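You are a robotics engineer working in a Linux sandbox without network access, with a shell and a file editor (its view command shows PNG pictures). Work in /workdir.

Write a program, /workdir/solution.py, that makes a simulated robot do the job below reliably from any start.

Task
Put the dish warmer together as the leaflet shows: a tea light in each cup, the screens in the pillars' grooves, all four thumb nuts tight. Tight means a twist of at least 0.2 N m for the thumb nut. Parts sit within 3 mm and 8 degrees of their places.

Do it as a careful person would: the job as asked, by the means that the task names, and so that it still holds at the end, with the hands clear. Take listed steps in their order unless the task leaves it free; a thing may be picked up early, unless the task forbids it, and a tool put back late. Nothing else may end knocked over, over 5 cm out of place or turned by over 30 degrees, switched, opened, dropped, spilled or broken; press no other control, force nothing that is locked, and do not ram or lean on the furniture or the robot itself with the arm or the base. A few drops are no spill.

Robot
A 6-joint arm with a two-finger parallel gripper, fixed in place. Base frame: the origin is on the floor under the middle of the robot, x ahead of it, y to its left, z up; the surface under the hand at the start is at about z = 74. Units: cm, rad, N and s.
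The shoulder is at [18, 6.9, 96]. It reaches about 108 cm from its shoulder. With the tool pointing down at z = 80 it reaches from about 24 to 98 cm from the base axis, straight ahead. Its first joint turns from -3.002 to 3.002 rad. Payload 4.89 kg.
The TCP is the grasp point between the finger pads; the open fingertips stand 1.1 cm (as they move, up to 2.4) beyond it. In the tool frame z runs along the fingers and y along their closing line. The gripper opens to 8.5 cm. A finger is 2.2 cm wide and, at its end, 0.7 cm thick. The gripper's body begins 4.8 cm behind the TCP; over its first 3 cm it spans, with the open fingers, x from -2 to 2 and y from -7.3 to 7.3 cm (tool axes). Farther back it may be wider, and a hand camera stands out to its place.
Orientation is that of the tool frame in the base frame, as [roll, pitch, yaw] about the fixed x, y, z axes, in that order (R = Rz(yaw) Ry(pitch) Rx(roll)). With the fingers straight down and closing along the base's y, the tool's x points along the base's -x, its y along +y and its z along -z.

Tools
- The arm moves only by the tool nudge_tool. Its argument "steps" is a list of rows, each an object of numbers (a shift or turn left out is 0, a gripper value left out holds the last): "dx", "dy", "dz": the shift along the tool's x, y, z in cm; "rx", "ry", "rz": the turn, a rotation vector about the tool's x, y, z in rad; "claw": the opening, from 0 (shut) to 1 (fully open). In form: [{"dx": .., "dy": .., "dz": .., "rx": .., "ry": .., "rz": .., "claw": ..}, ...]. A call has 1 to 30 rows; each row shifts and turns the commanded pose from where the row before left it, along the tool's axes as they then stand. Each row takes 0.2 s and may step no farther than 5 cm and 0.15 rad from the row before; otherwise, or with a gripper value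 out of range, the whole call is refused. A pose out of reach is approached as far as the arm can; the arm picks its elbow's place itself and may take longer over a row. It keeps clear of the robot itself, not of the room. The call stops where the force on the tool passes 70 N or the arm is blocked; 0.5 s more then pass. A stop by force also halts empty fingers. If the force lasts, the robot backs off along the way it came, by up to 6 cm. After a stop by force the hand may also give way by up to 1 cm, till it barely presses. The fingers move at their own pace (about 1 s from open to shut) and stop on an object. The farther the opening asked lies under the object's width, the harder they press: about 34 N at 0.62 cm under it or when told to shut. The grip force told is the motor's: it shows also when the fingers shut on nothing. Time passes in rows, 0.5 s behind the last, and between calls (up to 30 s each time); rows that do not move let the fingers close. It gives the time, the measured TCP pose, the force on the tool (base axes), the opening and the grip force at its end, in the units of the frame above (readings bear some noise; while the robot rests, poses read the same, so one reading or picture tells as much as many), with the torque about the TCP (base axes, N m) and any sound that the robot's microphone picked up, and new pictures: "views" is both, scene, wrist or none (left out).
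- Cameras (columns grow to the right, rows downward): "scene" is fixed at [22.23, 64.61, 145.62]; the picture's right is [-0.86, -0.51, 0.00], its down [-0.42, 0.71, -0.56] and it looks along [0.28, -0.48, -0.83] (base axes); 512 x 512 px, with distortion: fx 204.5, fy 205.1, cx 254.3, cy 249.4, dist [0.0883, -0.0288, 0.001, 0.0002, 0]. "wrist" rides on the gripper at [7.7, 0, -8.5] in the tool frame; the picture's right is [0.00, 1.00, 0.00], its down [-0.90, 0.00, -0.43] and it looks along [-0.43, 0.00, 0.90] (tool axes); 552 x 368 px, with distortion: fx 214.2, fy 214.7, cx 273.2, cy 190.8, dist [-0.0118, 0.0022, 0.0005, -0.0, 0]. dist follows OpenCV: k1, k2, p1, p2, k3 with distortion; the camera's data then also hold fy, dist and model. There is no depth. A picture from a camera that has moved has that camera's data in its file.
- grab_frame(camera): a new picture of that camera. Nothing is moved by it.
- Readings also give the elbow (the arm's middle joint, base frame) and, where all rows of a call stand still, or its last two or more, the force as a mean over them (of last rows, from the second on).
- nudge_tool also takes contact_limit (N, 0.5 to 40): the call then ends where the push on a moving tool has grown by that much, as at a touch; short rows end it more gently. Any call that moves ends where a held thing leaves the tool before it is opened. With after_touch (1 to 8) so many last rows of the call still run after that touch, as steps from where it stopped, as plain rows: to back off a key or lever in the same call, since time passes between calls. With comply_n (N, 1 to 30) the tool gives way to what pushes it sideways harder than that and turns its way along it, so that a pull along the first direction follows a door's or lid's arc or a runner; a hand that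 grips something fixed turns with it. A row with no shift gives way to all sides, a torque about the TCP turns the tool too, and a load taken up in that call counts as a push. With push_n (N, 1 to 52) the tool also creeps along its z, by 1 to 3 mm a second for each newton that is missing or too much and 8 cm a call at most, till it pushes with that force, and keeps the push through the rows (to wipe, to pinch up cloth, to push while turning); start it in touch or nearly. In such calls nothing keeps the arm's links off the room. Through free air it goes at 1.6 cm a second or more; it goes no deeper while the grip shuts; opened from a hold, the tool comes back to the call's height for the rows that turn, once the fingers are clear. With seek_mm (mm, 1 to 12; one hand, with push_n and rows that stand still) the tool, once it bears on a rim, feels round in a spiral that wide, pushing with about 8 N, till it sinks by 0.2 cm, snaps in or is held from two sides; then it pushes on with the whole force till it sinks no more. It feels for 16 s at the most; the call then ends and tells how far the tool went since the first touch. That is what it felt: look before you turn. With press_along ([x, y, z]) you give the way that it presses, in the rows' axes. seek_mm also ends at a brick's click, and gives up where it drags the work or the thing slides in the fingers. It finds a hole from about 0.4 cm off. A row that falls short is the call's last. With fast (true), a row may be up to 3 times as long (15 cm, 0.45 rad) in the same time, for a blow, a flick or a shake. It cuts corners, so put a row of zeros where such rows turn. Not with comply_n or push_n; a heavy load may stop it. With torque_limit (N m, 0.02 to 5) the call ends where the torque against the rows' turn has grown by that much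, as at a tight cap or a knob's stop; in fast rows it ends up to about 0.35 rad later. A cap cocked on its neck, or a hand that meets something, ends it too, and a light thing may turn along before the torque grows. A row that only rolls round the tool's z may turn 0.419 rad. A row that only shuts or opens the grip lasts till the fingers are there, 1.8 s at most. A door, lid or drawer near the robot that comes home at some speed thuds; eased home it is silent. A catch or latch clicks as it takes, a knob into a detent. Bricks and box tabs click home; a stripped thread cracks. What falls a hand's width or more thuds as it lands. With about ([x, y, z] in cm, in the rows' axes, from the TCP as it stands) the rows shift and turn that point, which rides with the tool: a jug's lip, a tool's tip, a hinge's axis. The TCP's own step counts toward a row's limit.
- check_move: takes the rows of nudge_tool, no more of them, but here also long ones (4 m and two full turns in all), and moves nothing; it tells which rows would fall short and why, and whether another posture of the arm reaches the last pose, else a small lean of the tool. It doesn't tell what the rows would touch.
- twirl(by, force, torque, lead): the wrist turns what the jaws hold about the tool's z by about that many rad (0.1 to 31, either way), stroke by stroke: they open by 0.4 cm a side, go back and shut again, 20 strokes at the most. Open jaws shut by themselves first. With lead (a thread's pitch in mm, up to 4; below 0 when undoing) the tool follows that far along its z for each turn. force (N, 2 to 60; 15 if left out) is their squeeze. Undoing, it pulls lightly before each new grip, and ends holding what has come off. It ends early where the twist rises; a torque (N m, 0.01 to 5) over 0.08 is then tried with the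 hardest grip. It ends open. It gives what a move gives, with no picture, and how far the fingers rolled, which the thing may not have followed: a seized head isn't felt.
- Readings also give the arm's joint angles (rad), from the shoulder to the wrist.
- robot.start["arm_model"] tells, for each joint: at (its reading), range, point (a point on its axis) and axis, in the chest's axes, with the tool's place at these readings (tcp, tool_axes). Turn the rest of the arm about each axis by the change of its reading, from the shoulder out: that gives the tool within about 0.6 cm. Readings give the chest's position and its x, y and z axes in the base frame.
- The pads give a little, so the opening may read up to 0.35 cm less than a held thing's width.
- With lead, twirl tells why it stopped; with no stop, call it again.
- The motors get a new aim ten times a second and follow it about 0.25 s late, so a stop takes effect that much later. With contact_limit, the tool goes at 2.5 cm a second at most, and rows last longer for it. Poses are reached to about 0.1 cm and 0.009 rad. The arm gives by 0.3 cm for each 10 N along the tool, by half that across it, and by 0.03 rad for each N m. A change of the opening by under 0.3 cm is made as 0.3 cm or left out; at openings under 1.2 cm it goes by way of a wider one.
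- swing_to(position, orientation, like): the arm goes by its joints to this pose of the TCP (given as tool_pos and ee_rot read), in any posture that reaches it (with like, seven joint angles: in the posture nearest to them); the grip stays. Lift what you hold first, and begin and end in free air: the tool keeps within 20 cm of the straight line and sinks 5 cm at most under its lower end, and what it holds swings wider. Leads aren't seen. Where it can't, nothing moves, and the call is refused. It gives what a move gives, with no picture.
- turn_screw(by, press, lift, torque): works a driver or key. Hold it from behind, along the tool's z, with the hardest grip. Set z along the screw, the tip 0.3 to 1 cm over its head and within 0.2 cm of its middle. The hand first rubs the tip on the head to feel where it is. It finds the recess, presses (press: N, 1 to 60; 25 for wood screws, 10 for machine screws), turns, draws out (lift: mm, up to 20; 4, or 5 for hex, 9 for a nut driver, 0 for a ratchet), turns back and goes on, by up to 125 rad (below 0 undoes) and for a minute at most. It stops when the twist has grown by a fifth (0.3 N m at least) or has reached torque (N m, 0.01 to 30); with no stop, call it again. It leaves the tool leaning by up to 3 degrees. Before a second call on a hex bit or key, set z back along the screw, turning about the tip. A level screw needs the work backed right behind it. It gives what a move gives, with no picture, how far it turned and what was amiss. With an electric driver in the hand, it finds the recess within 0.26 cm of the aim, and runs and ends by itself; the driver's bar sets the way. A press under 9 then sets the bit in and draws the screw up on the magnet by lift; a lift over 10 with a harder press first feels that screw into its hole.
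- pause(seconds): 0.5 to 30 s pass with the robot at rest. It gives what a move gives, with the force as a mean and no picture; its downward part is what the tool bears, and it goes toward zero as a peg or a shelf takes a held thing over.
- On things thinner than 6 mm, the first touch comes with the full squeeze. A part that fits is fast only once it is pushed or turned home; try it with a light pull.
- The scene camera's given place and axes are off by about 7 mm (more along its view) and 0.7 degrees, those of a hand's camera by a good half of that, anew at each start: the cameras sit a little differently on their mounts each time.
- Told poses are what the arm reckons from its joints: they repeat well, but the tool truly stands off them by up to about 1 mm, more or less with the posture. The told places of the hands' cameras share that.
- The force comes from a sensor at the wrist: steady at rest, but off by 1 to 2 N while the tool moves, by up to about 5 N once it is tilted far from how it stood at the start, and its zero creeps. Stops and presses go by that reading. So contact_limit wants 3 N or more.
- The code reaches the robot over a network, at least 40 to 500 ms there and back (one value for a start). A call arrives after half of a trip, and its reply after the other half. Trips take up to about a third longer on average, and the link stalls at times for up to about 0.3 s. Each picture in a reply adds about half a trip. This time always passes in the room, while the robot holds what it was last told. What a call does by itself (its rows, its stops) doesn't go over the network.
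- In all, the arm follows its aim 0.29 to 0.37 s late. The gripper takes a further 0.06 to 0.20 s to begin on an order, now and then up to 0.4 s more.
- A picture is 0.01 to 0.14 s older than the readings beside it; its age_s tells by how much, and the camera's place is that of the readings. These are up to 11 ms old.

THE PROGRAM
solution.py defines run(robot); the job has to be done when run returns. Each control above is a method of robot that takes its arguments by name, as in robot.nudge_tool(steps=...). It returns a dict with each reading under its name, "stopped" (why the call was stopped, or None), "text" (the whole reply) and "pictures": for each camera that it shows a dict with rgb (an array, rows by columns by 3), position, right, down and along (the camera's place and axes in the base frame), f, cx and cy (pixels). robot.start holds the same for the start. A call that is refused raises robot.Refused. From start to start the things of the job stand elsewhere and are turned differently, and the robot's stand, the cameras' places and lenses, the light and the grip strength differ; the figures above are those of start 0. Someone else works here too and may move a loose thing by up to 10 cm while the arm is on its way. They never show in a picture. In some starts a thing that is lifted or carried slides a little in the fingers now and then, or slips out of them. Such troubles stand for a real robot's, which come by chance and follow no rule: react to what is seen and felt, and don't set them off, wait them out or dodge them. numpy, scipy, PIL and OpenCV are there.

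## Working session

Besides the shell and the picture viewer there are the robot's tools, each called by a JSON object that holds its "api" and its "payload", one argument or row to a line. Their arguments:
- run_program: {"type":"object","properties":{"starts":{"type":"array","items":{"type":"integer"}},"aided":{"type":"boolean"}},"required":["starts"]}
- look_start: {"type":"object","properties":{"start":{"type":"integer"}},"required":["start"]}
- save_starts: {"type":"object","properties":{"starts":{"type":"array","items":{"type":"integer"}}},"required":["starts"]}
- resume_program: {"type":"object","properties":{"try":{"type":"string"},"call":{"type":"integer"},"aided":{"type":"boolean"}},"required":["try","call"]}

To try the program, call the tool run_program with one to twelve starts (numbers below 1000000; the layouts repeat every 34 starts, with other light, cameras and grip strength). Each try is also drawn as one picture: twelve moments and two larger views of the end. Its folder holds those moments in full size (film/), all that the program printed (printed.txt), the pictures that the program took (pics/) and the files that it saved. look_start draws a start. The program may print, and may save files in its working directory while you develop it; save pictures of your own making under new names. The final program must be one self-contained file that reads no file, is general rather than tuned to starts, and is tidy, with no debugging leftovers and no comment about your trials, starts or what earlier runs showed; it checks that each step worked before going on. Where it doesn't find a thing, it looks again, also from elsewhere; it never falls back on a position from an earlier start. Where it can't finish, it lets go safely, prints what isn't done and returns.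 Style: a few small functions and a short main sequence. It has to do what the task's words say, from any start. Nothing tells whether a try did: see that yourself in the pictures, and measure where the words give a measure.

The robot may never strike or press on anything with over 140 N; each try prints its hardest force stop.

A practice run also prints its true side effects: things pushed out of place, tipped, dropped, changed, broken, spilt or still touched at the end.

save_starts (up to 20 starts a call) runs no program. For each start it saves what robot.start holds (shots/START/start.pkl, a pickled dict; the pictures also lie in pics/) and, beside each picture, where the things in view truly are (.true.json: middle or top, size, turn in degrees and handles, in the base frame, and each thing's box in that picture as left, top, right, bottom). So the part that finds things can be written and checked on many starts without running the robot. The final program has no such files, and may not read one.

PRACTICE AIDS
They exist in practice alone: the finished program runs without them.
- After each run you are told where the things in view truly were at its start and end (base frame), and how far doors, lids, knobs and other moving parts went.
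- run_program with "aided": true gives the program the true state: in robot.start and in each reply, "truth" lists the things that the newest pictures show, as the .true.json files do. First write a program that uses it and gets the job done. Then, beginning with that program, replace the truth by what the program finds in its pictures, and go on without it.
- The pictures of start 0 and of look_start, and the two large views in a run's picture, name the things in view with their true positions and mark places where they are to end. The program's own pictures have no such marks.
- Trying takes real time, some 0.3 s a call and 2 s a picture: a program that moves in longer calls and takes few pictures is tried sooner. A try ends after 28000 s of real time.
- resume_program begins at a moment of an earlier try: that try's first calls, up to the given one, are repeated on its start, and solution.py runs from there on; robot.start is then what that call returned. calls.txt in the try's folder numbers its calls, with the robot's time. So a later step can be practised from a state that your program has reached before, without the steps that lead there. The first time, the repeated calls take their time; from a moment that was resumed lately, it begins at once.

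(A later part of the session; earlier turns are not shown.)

View /workdir/dev/out/m.jpg

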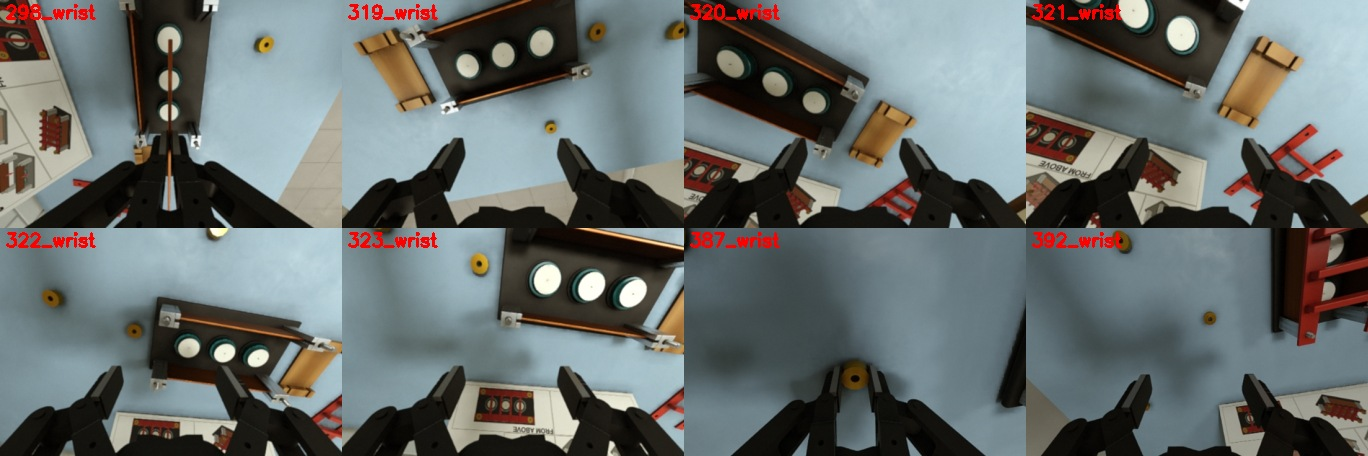

